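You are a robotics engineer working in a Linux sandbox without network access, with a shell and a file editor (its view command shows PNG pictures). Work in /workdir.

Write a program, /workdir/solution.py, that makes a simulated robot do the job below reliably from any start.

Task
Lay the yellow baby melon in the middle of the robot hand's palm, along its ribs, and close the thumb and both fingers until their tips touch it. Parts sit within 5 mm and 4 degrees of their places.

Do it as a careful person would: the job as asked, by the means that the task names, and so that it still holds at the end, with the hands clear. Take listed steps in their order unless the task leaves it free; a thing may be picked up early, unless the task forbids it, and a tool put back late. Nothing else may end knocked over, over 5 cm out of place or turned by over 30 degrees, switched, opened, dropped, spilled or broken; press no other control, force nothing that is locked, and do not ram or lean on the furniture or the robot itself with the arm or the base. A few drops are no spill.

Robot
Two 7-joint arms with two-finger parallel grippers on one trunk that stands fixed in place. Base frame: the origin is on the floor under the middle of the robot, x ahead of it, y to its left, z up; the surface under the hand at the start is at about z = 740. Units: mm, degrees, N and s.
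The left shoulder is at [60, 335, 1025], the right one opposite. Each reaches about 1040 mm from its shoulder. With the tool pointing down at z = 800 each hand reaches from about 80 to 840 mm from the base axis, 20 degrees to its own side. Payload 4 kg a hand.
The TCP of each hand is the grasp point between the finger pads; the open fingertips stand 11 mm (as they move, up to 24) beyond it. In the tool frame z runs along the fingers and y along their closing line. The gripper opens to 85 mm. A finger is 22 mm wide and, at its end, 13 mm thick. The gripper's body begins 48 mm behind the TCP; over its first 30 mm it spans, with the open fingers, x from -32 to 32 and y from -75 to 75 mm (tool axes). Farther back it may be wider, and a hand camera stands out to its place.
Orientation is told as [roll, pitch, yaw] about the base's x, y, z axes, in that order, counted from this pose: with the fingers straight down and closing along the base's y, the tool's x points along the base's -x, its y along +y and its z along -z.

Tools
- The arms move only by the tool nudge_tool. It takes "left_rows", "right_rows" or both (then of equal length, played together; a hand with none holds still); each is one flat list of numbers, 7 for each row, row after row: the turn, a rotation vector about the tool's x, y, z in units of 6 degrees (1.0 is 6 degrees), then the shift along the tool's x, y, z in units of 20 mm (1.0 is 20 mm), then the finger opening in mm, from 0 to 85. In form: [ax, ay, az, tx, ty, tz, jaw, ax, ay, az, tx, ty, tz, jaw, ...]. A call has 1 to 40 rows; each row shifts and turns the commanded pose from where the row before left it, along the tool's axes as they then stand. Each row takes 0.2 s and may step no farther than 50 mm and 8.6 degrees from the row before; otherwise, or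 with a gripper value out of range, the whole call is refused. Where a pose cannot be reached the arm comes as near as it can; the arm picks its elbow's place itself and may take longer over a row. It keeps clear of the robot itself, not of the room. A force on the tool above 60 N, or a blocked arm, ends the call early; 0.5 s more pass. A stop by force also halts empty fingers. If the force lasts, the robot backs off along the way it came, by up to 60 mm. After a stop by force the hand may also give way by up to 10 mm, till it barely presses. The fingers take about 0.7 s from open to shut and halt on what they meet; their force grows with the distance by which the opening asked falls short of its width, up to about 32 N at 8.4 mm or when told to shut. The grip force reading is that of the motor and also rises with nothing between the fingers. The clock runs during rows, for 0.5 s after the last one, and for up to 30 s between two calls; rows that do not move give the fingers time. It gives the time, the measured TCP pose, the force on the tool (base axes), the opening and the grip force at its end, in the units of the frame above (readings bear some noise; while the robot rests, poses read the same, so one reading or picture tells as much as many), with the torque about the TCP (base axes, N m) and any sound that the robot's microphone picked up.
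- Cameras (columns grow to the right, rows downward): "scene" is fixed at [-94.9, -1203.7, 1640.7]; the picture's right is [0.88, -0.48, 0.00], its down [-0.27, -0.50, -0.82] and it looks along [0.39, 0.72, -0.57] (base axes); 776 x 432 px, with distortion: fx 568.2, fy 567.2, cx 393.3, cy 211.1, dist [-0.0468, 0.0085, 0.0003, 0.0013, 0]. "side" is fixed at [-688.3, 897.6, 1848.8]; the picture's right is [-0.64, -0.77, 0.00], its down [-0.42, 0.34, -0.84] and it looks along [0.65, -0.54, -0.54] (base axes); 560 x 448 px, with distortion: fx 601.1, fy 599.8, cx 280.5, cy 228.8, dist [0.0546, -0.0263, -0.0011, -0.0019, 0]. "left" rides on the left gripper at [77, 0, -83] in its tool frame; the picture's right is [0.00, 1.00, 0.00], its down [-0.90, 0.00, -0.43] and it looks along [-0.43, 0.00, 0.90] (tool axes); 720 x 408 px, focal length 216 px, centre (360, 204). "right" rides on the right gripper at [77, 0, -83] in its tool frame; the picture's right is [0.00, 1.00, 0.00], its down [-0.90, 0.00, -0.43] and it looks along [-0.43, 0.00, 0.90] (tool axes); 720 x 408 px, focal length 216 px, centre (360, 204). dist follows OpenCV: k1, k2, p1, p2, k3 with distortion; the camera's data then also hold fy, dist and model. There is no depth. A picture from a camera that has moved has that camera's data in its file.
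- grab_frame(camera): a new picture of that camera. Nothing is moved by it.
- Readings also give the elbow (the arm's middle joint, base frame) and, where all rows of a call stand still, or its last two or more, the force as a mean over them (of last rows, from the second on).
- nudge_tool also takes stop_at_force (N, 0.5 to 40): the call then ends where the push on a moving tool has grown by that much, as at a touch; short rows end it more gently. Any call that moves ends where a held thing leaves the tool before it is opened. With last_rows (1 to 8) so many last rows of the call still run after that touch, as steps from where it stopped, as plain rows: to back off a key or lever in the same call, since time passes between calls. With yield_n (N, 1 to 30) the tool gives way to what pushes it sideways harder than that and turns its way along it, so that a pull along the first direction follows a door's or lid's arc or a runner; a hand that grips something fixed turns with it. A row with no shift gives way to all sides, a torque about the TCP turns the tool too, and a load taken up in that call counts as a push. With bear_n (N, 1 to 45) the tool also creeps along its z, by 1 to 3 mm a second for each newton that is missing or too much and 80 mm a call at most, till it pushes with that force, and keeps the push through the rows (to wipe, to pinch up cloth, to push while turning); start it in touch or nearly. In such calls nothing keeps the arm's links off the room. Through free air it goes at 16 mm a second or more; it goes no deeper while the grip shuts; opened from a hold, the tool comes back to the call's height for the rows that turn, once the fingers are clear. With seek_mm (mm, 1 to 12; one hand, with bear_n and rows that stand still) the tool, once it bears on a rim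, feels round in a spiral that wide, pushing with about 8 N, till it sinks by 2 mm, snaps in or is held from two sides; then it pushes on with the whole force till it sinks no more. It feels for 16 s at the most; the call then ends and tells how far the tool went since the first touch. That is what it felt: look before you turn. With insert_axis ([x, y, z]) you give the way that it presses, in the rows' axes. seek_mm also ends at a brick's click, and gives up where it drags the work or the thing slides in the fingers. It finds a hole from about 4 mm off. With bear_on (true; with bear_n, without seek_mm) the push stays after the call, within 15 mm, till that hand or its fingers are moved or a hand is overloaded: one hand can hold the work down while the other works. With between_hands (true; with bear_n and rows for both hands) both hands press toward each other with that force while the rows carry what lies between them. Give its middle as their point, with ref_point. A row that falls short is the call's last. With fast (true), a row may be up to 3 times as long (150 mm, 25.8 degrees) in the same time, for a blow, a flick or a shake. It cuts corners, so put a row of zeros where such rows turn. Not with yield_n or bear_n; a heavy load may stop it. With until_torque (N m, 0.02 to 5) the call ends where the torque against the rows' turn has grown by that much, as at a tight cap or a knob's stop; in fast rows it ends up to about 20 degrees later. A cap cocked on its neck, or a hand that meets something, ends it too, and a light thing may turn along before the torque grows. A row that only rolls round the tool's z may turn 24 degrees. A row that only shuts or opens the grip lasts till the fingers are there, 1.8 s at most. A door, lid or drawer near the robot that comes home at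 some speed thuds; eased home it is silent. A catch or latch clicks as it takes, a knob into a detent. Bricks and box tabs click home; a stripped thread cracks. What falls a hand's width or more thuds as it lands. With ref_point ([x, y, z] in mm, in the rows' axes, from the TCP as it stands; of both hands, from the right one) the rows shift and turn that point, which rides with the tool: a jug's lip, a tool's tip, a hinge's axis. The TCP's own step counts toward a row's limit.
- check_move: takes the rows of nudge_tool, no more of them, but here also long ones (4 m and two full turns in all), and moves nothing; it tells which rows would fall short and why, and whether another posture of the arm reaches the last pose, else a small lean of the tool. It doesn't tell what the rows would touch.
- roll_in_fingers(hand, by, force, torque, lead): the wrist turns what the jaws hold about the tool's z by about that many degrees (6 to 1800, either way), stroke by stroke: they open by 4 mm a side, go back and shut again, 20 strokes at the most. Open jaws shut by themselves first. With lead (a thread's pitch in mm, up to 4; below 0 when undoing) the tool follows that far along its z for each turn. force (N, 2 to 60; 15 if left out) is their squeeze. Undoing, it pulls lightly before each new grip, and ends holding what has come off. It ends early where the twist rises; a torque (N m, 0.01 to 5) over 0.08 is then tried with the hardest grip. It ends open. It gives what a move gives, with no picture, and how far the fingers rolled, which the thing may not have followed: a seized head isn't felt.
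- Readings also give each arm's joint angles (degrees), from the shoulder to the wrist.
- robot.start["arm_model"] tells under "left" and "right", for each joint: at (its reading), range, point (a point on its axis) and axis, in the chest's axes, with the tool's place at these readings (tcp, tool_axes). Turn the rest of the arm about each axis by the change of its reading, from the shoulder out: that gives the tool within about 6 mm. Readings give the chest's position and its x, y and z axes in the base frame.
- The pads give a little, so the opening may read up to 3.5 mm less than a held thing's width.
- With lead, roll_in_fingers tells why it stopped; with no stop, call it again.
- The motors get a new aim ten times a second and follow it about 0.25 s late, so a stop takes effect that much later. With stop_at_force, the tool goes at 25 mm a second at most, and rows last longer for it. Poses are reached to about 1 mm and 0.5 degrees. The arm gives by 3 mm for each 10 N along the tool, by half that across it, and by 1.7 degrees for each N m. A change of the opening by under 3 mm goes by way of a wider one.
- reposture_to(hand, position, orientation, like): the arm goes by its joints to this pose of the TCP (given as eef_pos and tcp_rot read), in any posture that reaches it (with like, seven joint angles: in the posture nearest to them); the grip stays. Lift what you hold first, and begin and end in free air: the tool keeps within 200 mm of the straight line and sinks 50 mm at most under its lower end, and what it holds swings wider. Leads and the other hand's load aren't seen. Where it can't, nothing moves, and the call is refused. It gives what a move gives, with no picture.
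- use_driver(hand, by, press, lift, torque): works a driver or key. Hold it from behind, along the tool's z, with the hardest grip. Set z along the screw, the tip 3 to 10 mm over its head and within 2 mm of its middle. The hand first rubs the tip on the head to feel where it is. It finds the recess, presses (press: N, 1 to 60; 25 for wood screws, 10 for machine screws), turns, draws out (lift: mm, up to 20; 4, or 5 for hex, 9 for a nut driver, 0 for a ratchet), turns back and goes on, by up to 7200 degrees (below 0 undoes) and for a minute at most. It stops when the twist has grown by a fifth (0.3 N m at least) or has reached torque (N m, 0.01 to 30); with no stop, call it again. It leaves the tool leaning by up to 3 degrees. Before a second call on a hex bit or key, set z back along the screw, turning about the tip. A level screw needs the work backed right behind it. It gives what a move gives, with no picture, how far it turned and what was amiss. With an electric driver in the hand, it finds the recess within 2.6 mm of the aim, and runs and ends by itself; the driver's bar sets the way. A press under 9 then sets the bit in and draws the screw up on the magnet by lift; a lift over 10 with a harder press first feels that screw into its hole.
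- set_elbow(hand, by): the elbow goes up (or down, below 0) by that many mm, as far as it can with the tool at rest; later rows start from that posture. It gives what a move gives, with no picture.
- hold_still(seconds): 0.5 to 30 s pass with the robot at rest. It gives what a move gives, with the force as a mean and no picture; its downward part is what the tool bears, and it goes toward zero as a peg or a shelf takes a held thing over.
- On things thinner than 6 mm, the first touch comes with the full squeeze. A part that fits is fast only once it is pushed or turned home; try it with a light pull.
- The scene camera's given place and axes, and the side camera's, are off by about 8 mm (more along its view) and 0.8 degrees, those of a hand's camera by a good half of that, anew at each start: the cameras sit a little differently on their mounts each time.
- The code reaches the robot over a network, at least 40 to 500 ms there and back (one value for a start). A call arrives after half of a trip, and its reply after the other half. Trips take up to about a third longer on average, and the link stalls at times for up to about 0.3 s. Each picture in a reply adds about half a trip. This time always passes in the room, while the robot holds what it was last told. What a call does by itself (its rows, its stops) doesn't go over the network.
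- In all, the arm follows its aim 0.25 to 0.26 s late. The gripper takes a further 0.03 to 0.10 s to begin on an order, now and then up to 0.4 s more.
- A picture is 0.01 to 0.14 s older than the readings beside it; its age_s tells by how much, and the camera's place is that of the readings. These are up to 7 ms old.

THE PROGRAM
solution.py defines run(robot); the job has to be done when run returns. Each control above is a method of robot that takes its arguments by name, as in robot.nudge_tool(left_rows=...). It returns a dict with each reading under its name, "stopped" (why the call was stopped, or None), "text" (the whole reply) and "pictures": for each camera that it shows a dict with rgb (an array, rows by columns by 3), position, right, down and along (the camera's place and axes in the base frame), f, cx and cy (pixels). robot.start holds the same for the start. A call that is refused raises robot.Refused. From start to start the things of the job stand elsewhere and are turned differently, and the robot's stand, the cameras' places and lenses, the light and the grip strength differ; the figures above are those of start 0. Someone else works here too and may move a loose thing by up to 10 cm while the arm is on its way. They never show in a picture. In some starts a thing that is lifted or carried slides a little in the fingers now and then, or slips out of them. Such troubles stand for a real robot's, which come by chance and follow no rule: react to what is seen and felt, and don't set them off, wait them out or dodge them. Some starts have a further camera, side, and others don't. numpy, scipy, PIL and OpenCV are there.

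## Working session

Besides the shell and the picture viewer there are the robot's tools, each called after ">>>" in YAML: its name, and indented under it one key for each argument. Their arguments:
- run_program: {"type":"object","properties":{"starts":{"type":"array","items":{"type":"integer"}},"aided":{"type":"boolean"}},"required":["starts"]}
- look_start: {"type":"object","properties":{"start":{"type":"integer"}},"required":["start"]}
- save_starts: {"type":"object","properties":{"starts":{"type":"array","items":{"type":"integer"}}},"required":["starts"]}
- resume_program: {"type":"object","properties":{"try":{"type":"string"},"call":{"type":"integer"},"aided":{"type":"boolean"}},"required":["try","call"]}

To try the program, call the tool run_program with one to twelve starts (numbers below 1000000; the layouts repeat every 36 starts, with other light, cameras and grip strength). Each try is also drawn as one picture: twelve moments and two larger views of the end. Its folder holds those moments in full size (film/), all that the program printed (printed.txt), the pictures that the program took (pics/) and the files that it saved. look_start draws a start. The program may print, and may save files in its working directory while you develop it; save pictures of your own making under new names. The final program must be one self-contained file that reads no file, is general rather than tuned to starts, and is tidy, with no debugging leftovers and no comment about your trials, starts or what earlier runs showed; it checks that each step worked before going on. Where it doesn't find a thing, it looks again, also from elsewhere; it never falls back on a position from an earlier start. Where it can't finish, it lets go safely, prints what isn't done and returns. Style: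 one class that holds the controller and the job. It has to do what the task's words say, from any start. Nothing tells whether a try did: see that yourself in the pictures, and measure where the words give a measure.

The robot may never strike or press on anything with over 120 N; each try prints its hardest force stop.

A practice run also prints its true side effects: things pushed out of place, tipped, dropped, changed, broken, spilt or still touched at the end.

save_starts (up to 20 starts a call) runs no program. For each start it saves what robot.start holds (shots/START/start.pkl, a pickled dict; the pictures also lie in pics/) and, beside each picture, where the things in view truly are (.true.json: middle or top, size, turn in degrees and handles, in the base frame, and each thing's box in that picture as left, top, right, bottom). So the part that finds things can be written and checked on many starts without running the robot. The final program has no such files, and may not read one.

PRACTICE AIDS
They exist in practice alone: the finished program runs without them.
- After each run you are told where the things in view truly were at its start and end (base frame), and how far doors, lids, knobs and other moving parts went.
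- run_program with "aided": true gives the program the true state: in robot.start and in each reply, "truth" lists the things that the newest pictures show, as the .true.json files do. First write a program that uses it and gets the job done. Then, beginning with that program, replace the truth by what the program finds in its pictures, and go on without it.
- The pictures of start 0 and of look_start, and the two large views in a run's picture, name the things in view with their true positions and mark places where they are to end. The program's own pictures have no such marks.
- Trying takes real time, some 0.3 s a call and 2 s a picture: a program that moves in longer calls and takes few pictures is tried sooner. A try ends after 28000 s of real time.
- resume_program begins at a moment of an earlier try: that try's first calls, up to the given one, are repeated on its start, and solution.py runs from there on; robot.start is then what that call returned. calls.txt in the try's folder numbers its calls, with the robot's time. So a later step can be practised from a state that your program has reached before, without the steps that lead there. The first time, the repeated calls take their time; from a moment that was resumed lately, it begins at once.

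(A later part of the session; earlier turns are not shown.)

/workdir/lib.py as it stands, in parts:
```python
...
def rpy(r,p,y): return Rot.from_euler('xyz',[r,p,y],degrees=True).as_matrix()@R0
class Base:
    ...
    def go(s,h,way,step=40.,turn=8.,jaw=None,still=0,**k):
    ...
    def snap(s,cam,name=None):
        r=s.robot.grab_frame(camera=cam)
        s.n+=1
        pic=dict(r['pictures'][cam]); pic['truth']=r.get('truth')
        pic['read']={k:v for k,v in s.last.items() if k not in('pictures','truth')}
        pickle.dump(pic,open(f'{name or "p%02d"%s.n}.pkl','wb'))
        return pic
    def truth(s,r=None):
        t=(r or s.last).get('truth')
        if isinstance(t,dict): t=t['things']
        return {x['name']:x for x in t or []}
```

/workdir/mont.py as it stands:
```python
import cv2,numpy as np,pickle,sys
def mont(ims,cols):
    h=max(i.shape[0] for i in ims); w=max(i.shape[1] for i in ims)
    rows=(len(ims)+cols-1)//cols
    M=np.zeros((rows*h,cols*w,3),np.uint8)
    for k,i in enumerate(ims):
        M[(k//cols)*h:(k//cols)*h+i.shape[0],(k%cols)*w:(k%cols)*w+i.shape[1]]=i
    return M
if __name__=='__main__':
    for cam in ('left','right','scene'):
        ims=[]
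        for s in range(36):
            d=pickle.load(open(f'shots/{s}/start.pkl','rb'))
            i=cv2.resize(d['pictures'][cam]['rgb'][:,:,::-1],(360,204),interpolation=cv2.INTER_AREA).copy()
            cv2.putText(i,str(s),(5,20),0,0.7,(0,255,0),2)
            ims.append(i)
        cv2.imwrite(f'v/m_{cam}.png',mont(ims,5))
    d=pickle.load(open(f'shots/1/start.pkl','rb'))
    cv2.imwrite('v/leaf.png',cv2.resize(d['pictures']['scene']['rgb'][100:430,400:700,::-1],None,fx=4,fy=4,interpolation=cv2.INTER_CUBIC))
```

View /workdir/v/a.png

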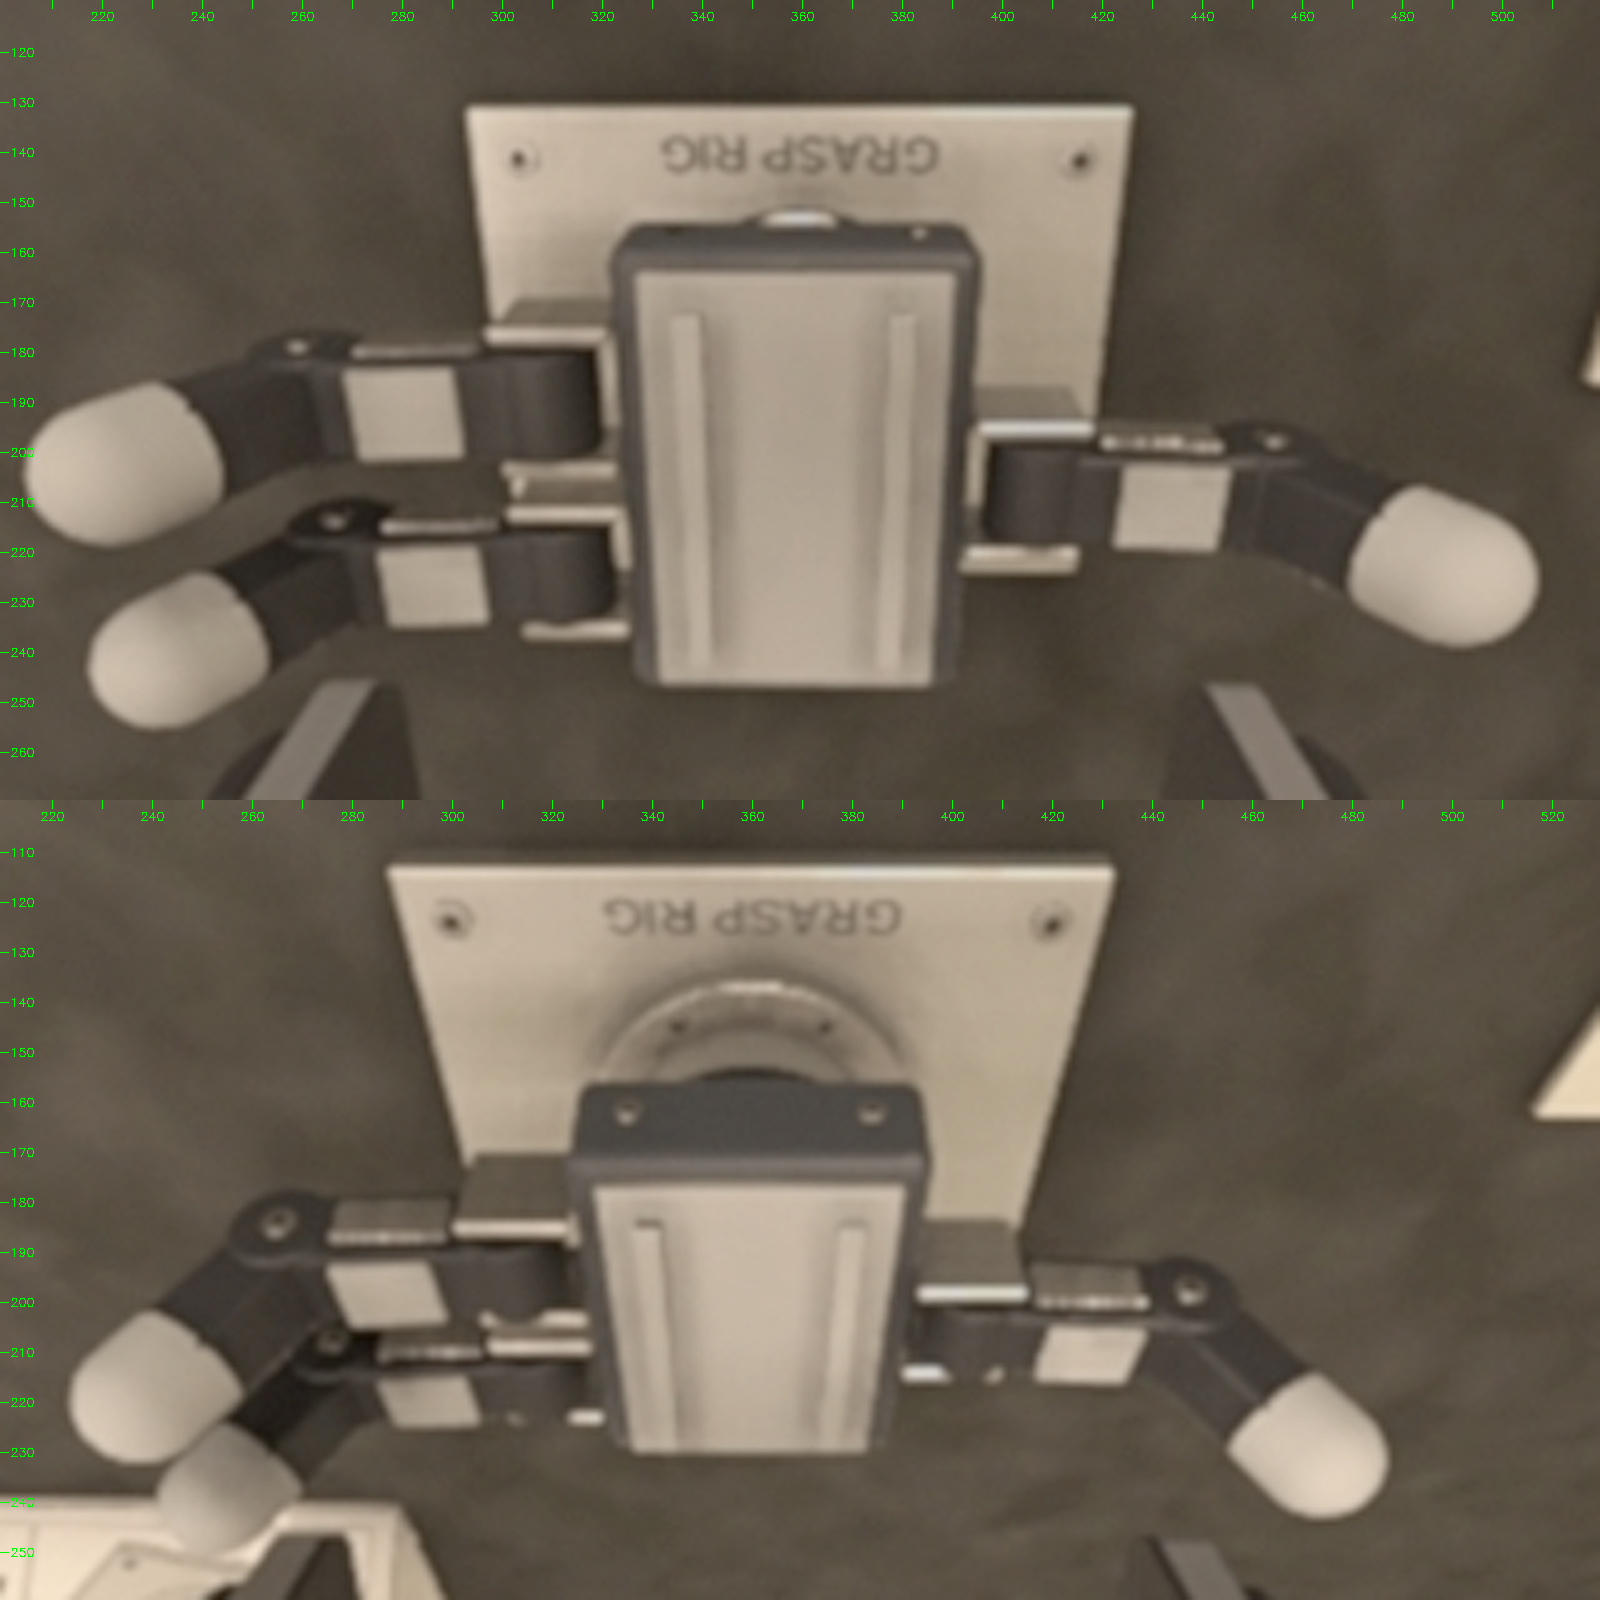

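View /workdir/v/b.png

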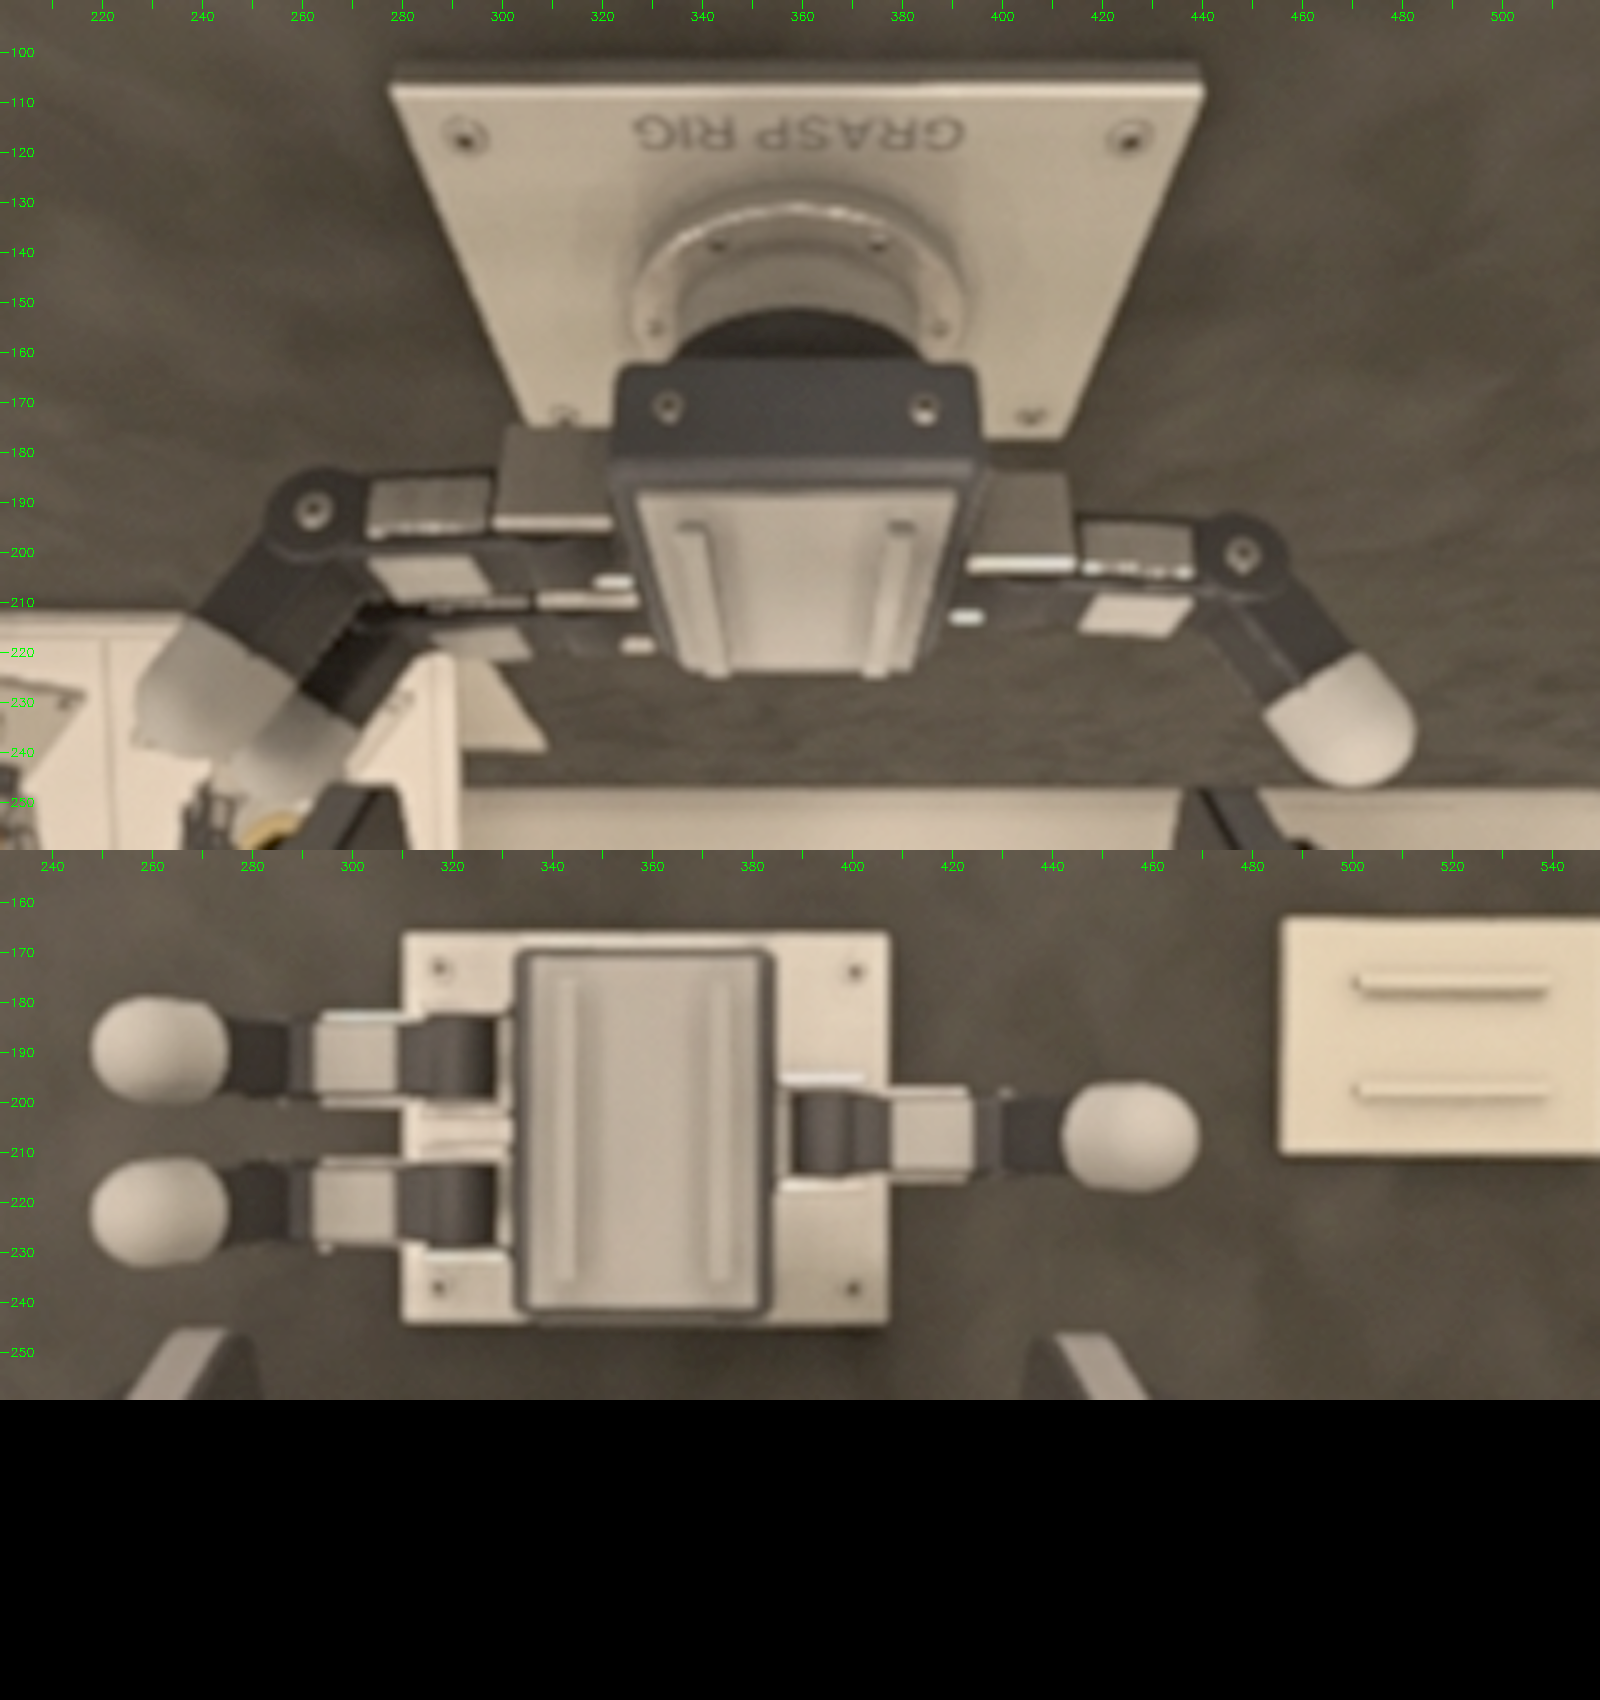

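View /workdir/v/c.png

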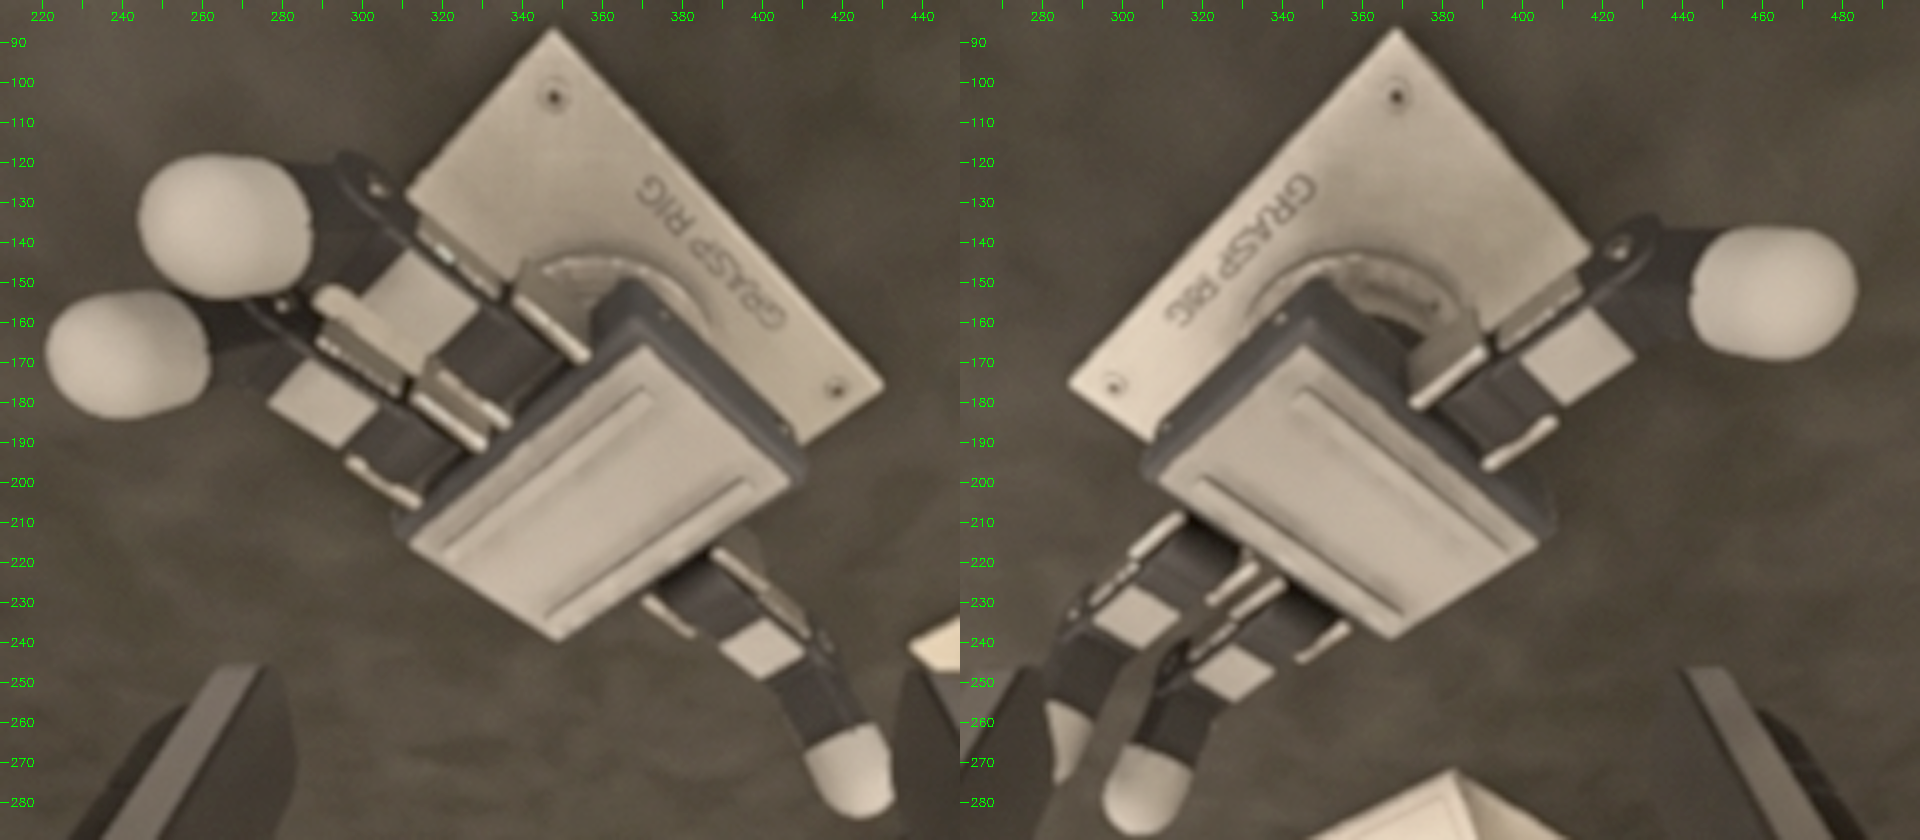

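```bash
cd /workdir; cat > ba.py <<'E'
import pickle,numpy as np
from scipy.optimize import least_squares
from scipy.spatial.transform import Rotation as Rot
L=lambda n:pickle.load(open('runs/004_start0/p%02d.pkl'%n,'rb'))
V={3:(200,110,5,0,0),4:(210,100,5,0,800),5:(200,90,5,0,0),2:(230,150,5,0,850),6:(210,80,4,0,0),9:(260,80,4,960,0)}
O={3:dict(s_nm=(518,158),s_np=(1081,160),c_nm=(466,106),c_np=(1134,106),p_nm=(634,272),p_np=(957,272),p_fm=(658,686),p_fp=(932,686),r_nm=(685,316),r_np=(903,316),r_fm=(700,666),r_fp=(888,666),kf=(297,347),kt=(1274,441),kb=(335,521),tt=(1461,570),tf=(108,465),tb=(160,657)),
4:dict(s_nm=(451,921),s_np=(1052,924),c_nm=(387,868),c_np=(1115,870),p_nm=(593,1186),p_np=(907,1186),p_fm=(633,1453),p_fp=(868,1453),r_nm=(648,1228),r_np=(852,1228),kf=(277,1221),kt=(1190,1291),kb=(332,1341),tt=(1324,1455),tf=(140,1395)),
5:dict(s_nm=(465,141),s_np=(1130,142),s_fm=(565,418),s_fp=(1031,418),c_nm=(390,88),c_np=(1205,88),c_fp=(1062,438),p_nm=(637,492),p_np=(958,492),p_fm=(683,670),p_fp=(912,670),r_nm=(692,531),r_np=(902,531),r_fm=(718,677),r_fp=(874,677),kf=(313,510),kt=(1243,553),tt=(1354,727)),
2:dict(s_nm=(440,968),s_np=(855,972),s_fm=(439,1288),s_fp=(853,1289),c_nm=(403,933),c_np=(889,933),c_fm=(402,1323),c_fp=(889,1323),p_nm=(529,956),p_np=(759,956),p_fm=(528,1308),p_fp=(757,1308),tt=(1143,1137),tf=(146,1050),tb=(146,1212)),
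6:dict(s_nm=(554,97),s_np=(838,390),c_nm=(553,28),c_np=(885,385),c_fm=(405,192),p_nm=(645,345),p_np=(792,481),p_fp=(558,641),p_fm=(408,545),kf=(378,188)),
9:dict(s_np=(1397,96),s_nm=(1114,386),c_np=(1396,28),c_nm=(1068,384),c_fp=(1593,250),p_np=(1303,345),p_nm=(1158,480),p_fm=(1391,640),p_fp=(1540,543),kt=(1620,251))}
P={n:L(n) for n in V}
names=sorted({k for o in O.values() for k in o})
def res(x):
    dR=Rot.from_rotvec(x[:3],degrees=True).as_matrix(); dt=x[3:6]; df=x[6]
    X=dict(zip(names,x[7:].reshape(-1,3))); r=[]
    for n,o in O.items():
        p=P[n]; x0,y0,k,ox,oy=V[n]
        R=np.array([p['right'],p['down'],p['along']]).T
        c=p['position']+R@dt; R=R@dR
        for nm,(a,b) in o.items():
            q=R.T@(X[nm]-c)
            w=0.3 if nm[0]=='t' else 1
            r+= [w*(p['f']*(1+df)*q[0]/q[2]+p['cx']-(x0+(a-ox)/k)), w*(p['f']*(1+df)*q[1]/q[2]+p['cy']-(y0+(b-oy)/k))]
    return np.r_[r,x[:3]*.3,x[3:6]*.05,df*1000]
x=np.r_[np.zeros(7),np.tile([370,-120,800.],len(names))]
s=least_squares(res,x); print(np.round(s.x[:7],3), np.sqrt(np.mean(s.fun**2)))
for n,v in zip(names,s.x[7:].reshape(-1,3)): print(n,np.round(v-[370,-120,740],1))
E
python3 ba.py
```

```text
[  3.924   0.4    -1.461   0.079  16.01  -29.456   0.   ] 1.841960486469279
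c_fm [  65.   -88.6 -142.4]
c_fp [44.4 85.5 -6.6]
c_nm [-68.5 -85.4   2.1]
c_np [-72.8  83.4   1.4]
kb [  15.  -100.1   75.8]
kf [-27.9 -98.2  82.7]
kt [-10.9  99.5  79. ]
p_fm [ 46.7 -27.8  85. ]
p_fp [45.4 32.4 84.3]
p_nm [-46.  -29.9  88.1]
p_np [-47.5  30.1  87.7]
r_fm [ 42.4 -18.9  87.6]
r_fp [41.6 22.2 86.9]
r_nm [-36.6 -20.3  89.9]
r_np [-37.6  20.9  89.4]
s_fm [ 48.4 -68.2   1. ]
s_fp [45.8 72.6 -1. ]
s_nm [-56.4 -72.5   3.2]
s_np [-59.3  71.7   2. ]
tb [  20.7 -111.7  124.5]
tf [ -15.5 -116.8  119.2]
tt [ -0.8 121.3 115.1]
```

```bash
cd /workdir; sed -i 's/,c_fm=(405,192)//; s/,c_fp=(1593,250)//; s/c_fm=(402,1323),//' ba.py; cat >> ba.py <<'E'
i=0
for n,o in O.items():
    for nm in o:
        if np.hypot(*s.fun[i:i+2])>0.7: print(n,nm,s.fun[i:i+2].round(1))
        i+=2
E
python3 ba.py
```

```text
[-0.195 -0.114 -0.166  0.927 -3.563  0.125  0.   ] 0.2300892570013152
c_fp [58.6 74.2  9.3]
c_nm [-59.8 -73.1   8.7]
c_np [-60.1  73.6   9.1]
kb [  7.3 -87.5  77.1]
kf [-28.2 -86.7  77.7]
kt [-10.1  86.9  77.7]
p_fm [ 40.5 -26.8  83.7]
p_fp [40.4 27.1 83.5]
p_nm [-42.4 -26.6  82.1]
p_np [-42.6  26.9  82.2]
r_fm [ 32.4 -18.   88.3]
r_fp [32.2 17.6 88.4]
r_nm [-35.9 -17.9  85.6]
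r_np [-36.   17.9  85.7]
s_fm [ 48.4 -62.8   9.2]
s_fp [48.2 63.3  9.4]
s_nm [-48.9 -62.3  10.2]
s_np [-48.6  63.2  10.1]
tb [  15.7 -105.6  109.5]
tf [ -19.  -105.   109.2]
tt [ -1.5 105.9 109.8]
3 kf [ 0.9 -0.5]
4 kf [0.1 0.8]
6 kf [-0.4 -0.7]
```

```bash
cd /workdir; cat lib.py > solution.py; cat >> solution.py <<'E'
def run(robot):
    b=Base(robot)
    T=b.truth(); m=T['baby melon']; C=np.array(T['robot thumb']['pivot'])-[0,46,76]
    h='left'
    b.go('right',[((400,-350,1050),rpy(0,0,0))])
    yaw=(m['yaw']+90)%180-90
    M=np.array(m['centre']); R=rpy(0,0,yaw)
    r=b.go(h,[(M+[0,0,120],R)]); print(r['text'])
    b.snap(h)
    b.go(h,[(M+[0,0,50],R)]); b.snap(h)
    b.go(h,[(M+[0,0,8],R)],step=10); b.snap(h)
    b.go(h,[(M+[0,0,8],R)],jaw=0); b.snap(h)
    print(b.truth()['baby melon'])
    b.go(h,[(M+[0,0,170],R)],still=3); b.snap(h)
    print(b.truth()['baby melon'])
    R=rpy(0,0,0)
    b.go(h,[(C+[0,0,190],R)],still=3); b.snap(h)
    print(b.truth()['baby melon'])
    b.go(h,[(C+[0,0,130],R)],still=3); b.snap(h)
    print(b.truth()['baby melon'])
    r=b.go(h,[(C+[0,0,110],R)],step=1,stop_at_force=3); b.snap(h)
    print(r['text'])
    print(b.truth()['baby melon'])
    b.go(h,[b.cmd[h]],jaw=70); b.snap(h)
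    print(b.truth()['baby melon'])
    b.go(h,[(C+[0,0,190],R)]); b.snap(h)
    print(b.truth()['baby melon'])
    b.go(h,[(C+[0,130,190],R)],jaw=0,still=3); b.snap(h)
    b.go('right',[(C+[0,-100,190],rpy(0,-20,90))]); b.snap('right')
    b.snap('scene')
E
```

```text
(no output)
```

>>> run_program:
  starts: [0]
  aided: true

```text
start 0: the program ran to its end; ended at 35 s after 26 calls; force stops 0; side effects: none; picture: runs/005_start0/film.png
truly, at the start (base frame, mm): baby melon middle [455.0, 258.0, 767.0], turned -44.0 degrees; robot back finger middle [387.0, -200.0, 826.0], turned to -0.0 degrees (shut 0.0, open 96.0); robot thumb middle [370.0, -40.0, 826.0], turned to -0.0 degrees (shut 0.0, open 96.0); robot front finger middle [352.0, -200.0, 826.0], turned to -0.0 degrees (shut 0.0, open 96.0); melon rest middle [340.0, 130.0, 744.0], turned -90.0 degrees
truly, at the end (base frame, mm): baby melon middle [442.0, 286.0, 767.0], turned -45.0 degrees; robot back finger middle [387.0, -200.0, 826.0], turned to -0.0 degrees (shut 0.0, open 96.0); robot front finger middle [352.0, -200.0, 826.0], turned to -0.0 degrees (shut 0.0, open 96.0); robot thumb middle [370.0, -40.0, 826.0], turned to -0.0 degrees (shut 0.0, open 96.0); melon rest middle [340.0, 130.0, 744.0], turned -90.0 degrees; leaflet middle [673.0, -474.0, 873.0], turned -91.0 degrees
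truly, parts that move: robot back finger turns from 0 (shut) to 96 (open) degrees: -0 at the start, -0 to -0 on the way, -0 at the end; robot thumb turns from 0 (shut) to 96 (open) degrees: -0 at the start, -0 to -0 on the way, -0 at the end; robot front finger turns from 0 (shut) to 96 (open) degrees: -0 at the start, -0 to -0 on the way, -0 at the end
4.0], 'yaw': -45.0, 'tilt': 34, 'foot_top_z': [729.0, 805.0]}
left t 17.0 err [ 0.5  0.1 -2.9] [-0.  -0.2 -0.1] p [ 370.5 -119.9  927.1] F [-0.6, 0.8, -0.4] T [0.03, -0.01, 0.0] open 0.0 23.8 stop None []
{'name': 'baby melon', 'centre': [442.0, 286.0, 767.0], 'size': [79.0, 54.0, 54.0], 'yaw': -45.0, 'tilt': 34, 'foot_top_z': [729.0, 804.0]}
left t 19.1 err [-0.4  0.2 -1.9] [-0.  -0.2 -0.1] p [ 369.6 -119.8  868.1] F [0.4, 0.0, 0.1] T [0.01, -0.03, 0.04] open 0.0 23.8 stop None []
{'name': 'baby melon', 'centre': [442.0, 286.0, 767.0], 'size': [79.0, 54.0, 54.0], 'yaw': -45.0, 'tilt': 34, 'foot_top_z': [729.0, 804.0]}
left t 24.2 err [-0.6 -0.4  0.3] [-0.  -0.2 -0.1] p [ 369.4 -120.4  850.3] F [-0.4, 0.4, -0.5] T [-0.01, 0.01, 0.01] open 0.0 23.5 stop None []
time: 24.2
left_eef_pos: [369.4, -120.4, 850.3]
left_tcp_rot: [0.0, -0.2, -0.1]
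left_contact_force: [-0.4, 0.4, -0.5]
left_torque: [-0.01, 0.01, 0.01]
left_opening: 0.0
left_finger_force: 23.5
left_joint angles: [29.5, 53.8, -52.1, 79.9, 43.9, 67.3, 93.2]
left_elbow: [356.5, 170.6, 1276.9]
right_eef_pos: [399.8, -350.2, 1050.7]
right_tcp_rot: [0.0, 0.0, -0.1]
right_contact_force: [0.1, -0.3, 0.9]
right_torque: [-0.05, -0.02, 0.0]
right_opening: 85.3
right_finger_force: 0.0
right_joint angles: [-46.1, 9.1, -49.0, 99.1, 7.1, 75.0, 175.6]
right_elbow: [98.1, -379.8, 1441.0]
left joints allow a turn about the tool's z of: [90.0, -340.0]
chest position: [-0.1, 0.0, 1024.8]
chest axes: [[1.0, 0.0, 0.0], [0.0, 1.0, 0.0], [0.0, 0.0, 1.0]]
{'name': 'baby melon', 'centre': [442.0, 286.0, 767.0], 'size': [79.0, 54.0, 54.0], 'yaw': -45.0, 'tilt': 34, 'foot_top_z': [729.0, 804.0]}
left t 26.2 err [-0.5  0.   0.4] [ 0.1 -0.2 -0.1] p [ 369.5 -120.   850.4] F [0.1, 0.2, 0.3] T [-0.02, 0.04, -0.03] open 70.6 0.0 stop None []
{'name': 'baby melon', 'centre': [442.0, 286.0, 767.0], 'size': [79.0, 54.0, 54.0], 'yaw': -45.0, 'tilt': 34, 'foot_top_z': [729.0, 804.0]}
left t 27.7 err [-2.1  0.3  1.1] [-0.  -0.2 -0.1] p [ 367.9 -119.7  931.1] F [0.2, 0.2, -1.0] T [-0.02, 0.0, 0.0] open 70.6 0.1 stop None []
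{'name': 'baby melon', 'centre': [442.0, 286.0, 767.0], 'size': [79.0, 54.0, 54.0], 'yaw': -45.0, 'tilt': 34, 'foot_top_z': [729.0, 804.0]}
left t 30.3 err [-1.3 -1.4 -1.4] [ 0.1 -0.1 -0.2] p [368.7   8.6 928.6] F [-0.4, 0.6, 0.6] T [0.01, 0.04, -0.02] open 0.1 23.1 stop None []
right t 34.1 err [1.1 1.4 0.3] [ 0.5   0.19 -0.03] p [ 371.1 -218.6  930.3] F [0.6, 0.2, -0.9] T [-0.03, 0.01, 0.01] open 85.3 0.1 stop None []
```

```bash
cd /workdir; head -c 4500 runs/005_start0/printed.txt; cat > shw.py <<'E'
import cv2,pickle,glob,sys
from mont import mont
fs=sorted(glob.glob(glob.glob('runs/%03d_*'%int(sys.argv[1]))[0]+'/p*.pkl'))
if len(sys.argv)>2: fs=[fs[int(i)-1] for i in sys.argv[2].split(',')]
ims=[]
for f in fs:
    i=pickle.load(open(f,'rb'))['rgb'][:,:,::-1].copy(); cv2.putText(i,f.split('/')[-1],(5,15),0,0.5,(0,255,0),1); ims.append(i)
cv2.imwrite('v/a.png',mont(ims,2 if len(ims)<=8 else 3))
E
python3 shw.py 5
```

```text
right t 2.4 err [0.  0.1 0.7] [ 0.1 -0.   0. ] p [ 400.  -349.9 1050.7] F [0.1, 0.6, -0.3] T [-0.02, 0.02, 0.01] open 85.3 0.0 stop None []
left t 4.8 err [1.1 0.8 1.6] [ 0.   -0.14  0.  ] p [456.1 258.8 888.6] F [0.5, 0.0, 0.7] T [-0.02, 0.0, -0.05] open 85.4 0.1 stop None []
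time: 4.8
left_eef_pos: [456.1, 258.8, 888.6]
left_tcp_rot: [0.1, -0.1, -44.0]
left_contact_force: [0.5, 0.0, 0.7]
left_torque: [-0.02, 0.0, -0.05]
left_opening: 85.4
left_finger_force: 0.1
left_joint angles: [-29.7, 38.5, -61.1, 107.2, 39.7, 58.7, 175.6]
left_elbow: [283.2, 465.8, 1356.7]
right_eef_pos: [399.9, -350.0, 1050.8]
right_tcp_rot: [0.0, 0.0, -0.1]
right_contact_force: [-0.3, 0.2, -0.4]
right_torque: [-0.01, 0.04, 0.02]
right_opening: 85.3
right_finger_force: 0.0
right_joint angles: [-46.2, 9.1, -49.0, 99.1, 7.1, 75.0, 175.6]
right_elbow: [98.1, -379.8, 1441.0]
left joints allow a turn about the tool's z of: [30.0, -360.0]
chest position: [-0.1, 0.0, 1024.8]
chest axes: [[1.0, 0.0, 0.0], [0.0, 1.0, 0.0], [0.0, 0.0, 1.0]]
left t 6.3 err [0.3 0.5 1.4] [-0.14 -0.   -0.1 ] p [455.3 258.5 818.4] F [-0.3, 0.8, 0.1] T [0.03, 0.0, 0.02] open 85.4 0.1 stop None []
left t 8.4 err [ 1.  -1.   0.2] [-0.14 -0.   -0.1 ] p [456.  257.  775.2] F [0.5, 0.0, 0.6] T [0.0, -0.02, 0.02] open 85.4 0.0 stop None []
left t 10.7 err [ 1.1 -0.5  0.6] [ 0.   -0.14 -0.1 ] p [456.1 257.5 775.6] F [-0.4, 0.4, 0.6] T [-0.02, 0.01, 0.02] open 53.8 31.6 stop None []
{'name': 'baby melon', 'centre': [455.0, 259.0, 767.0], 'size': [79.0, 54.0, 54.0], 'yaw': -44.0, 'tilt': 1, 'foot_top_z': [739.0, 794.0]}
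left t 13.3 err [-0.7  0.2  1.8] [ 0.15 -0.28 -0.1 ] p [454.3 258.2 938.8] F [-0.6, -0.1, 0.0] T [-0.01, -0.01, 0.01] open 0.0 23.0 stop stopped in row 8 (left hand): the held thing left the tool; the commanded pose is now the measured one []
{'name': 'baby melon', 'centre': [442.0, 287.0, 767.0], 'size': [79.0, 54.0, 54.0], 'yaw': -45.0, 'tilt': 34, 'foot_top_z': [729.0, 805.0]}
left t 17.0 err [ 0.5  0.1 -2.9] [-0.  -0.2 -0.1] p [ 370.5 -119.9  927.1] F [-0.6, 0.8, -0.4] T [0.03, -0.01, 0.0] open 0.0 23.8 stop None []
{'name': 'baby melon', 'centre': [442.0, 286.0, 767.0], 'size': [79.0, 54.0, 54.0], 'yaw': -45.0, 'tilt': 34, 'foot_top_z': [729.0, 804.0]}
left t 19.1 err [-0.4  0.2 -1.9] [-0.  -0.2 -0.1] p [ 369.6 -119.8  868.1] F [0.4, 0.0, 0.1] T [0.01, -0.03, 0.04] open 0.0 23.8 stop None []
{'name': 'baby melon', 'centre': [442.0, 286.0, 767.0], 'size': [79.0, 54.0, 54.0], 'yaw': -45.0, 'tilt': 34, 'foot_top_z': [729.0, 804.0]}
left t 24.2 err [-0.6 -0.4  0.3] [-0.  -0.2 -0.1] p [ 369.4 -120.4  850.3] F [-0.4, 0.4, -0.5] T [-0.01, 0.01, 0.01] open 0.0 23.5 stop None []
time: 24.2
left_eef_pos: [369.4, -120.4, 850.3]
left_tcp_rot: [0.0, -0.2, -0.1]
left_contact_force: [-0.4, 0.4, -0.5]
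left_torque: [-0.01, 0.01, 0.01]
left_opening: 0.0
left_finger_force: 23.5
left_joint angles: [29.5, 53.8, -52.1, 79.9, 43.9, 67.3, 93.2]
left_elbow: [356.5, 170.6, 1276.9]
right_eef_pos: [399.8, -350.2, 1050.7]
right_tcp_rot: [0.0, 0.0, -0.1]
right_contact_force: [0.1, -0.3, 0.9]
right_torque: [-0.05, -0.02, 0.0]
right_opening: 85.3
right_finger_force: 0.0
right_joint angles: [-46.1, 9.1, -49.0, 99.1, 7.1, 75.0, 175.6]
right_elbow: [98.1, -379.8, 1441.0]
left joints allow a turn about the tool's z of: [90.0, -340.0]
chest position: [-0.1, 0.0, 1024.8]
chest axes: [[1.0, 0.0, 0.0], [0.0, 1.0, 0.0], [0.0, 0.0, 1.0]]
{'name': 'baby melon', 'centre': [442.0, 286.0, 767.0], 'size': [79.0, 54.0, 54.0], 'yaw': -45.0, 'tilt': 34, 'foot_top_z': [729.0, 804.0]}
left t 26.2 err [-0.5  0.   0.4] [ 0.1 -0.2 -0.1] p [ 369.5 -120.   850.4] F [0.1, 0.2, 0.3] T [-0.02, 0.04, -0.03] open 70.6 0.0 stop None []
{'name': 'baby melon', 'centre': [442.0, 286.0, 767.0], 'size': [79.0, 54.0, 54.0], 'yaw': -45.0, 'tilt': 34, 'foot_top_z': [729.0, 804.0]}
left t 27.7 err [-2.1  0.3  1.1] [-0.  -0.2 -0.1] p [ 367.9 -119.7  931.1] F [0.2, 0.2, -1.0] T [-0.02, 0.0, 0.0] open 70.6 0.1 stop None []
{'name': 'baby melon', 'centre': [442.0, 286.0, 767.0], 'size': [79.0, 54.0, 54.0], 'yaw': -45.0, 'tilt': 34, 'foot_top_z': [729.0, 804.0]}
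left t 30.3 err [-1.3 -1.4 -1.4] [ 0.1 -0.1 -0.2] p [368.7   8.6 928.6] F [-0.4, 0.6, 0.6] T [0.01, 0.04, -0.02] open 0.1 23.1 stop None []
right t 34.1 err [1.1 1.4 0.3] [ 0.5   0.19 -0.03] p [ 371.1 -218.6  930.3] F [0.6, 0.2, -0.9] T [-0.03, 0.01, 0.01] open 85.3 0.1 stop None []
```

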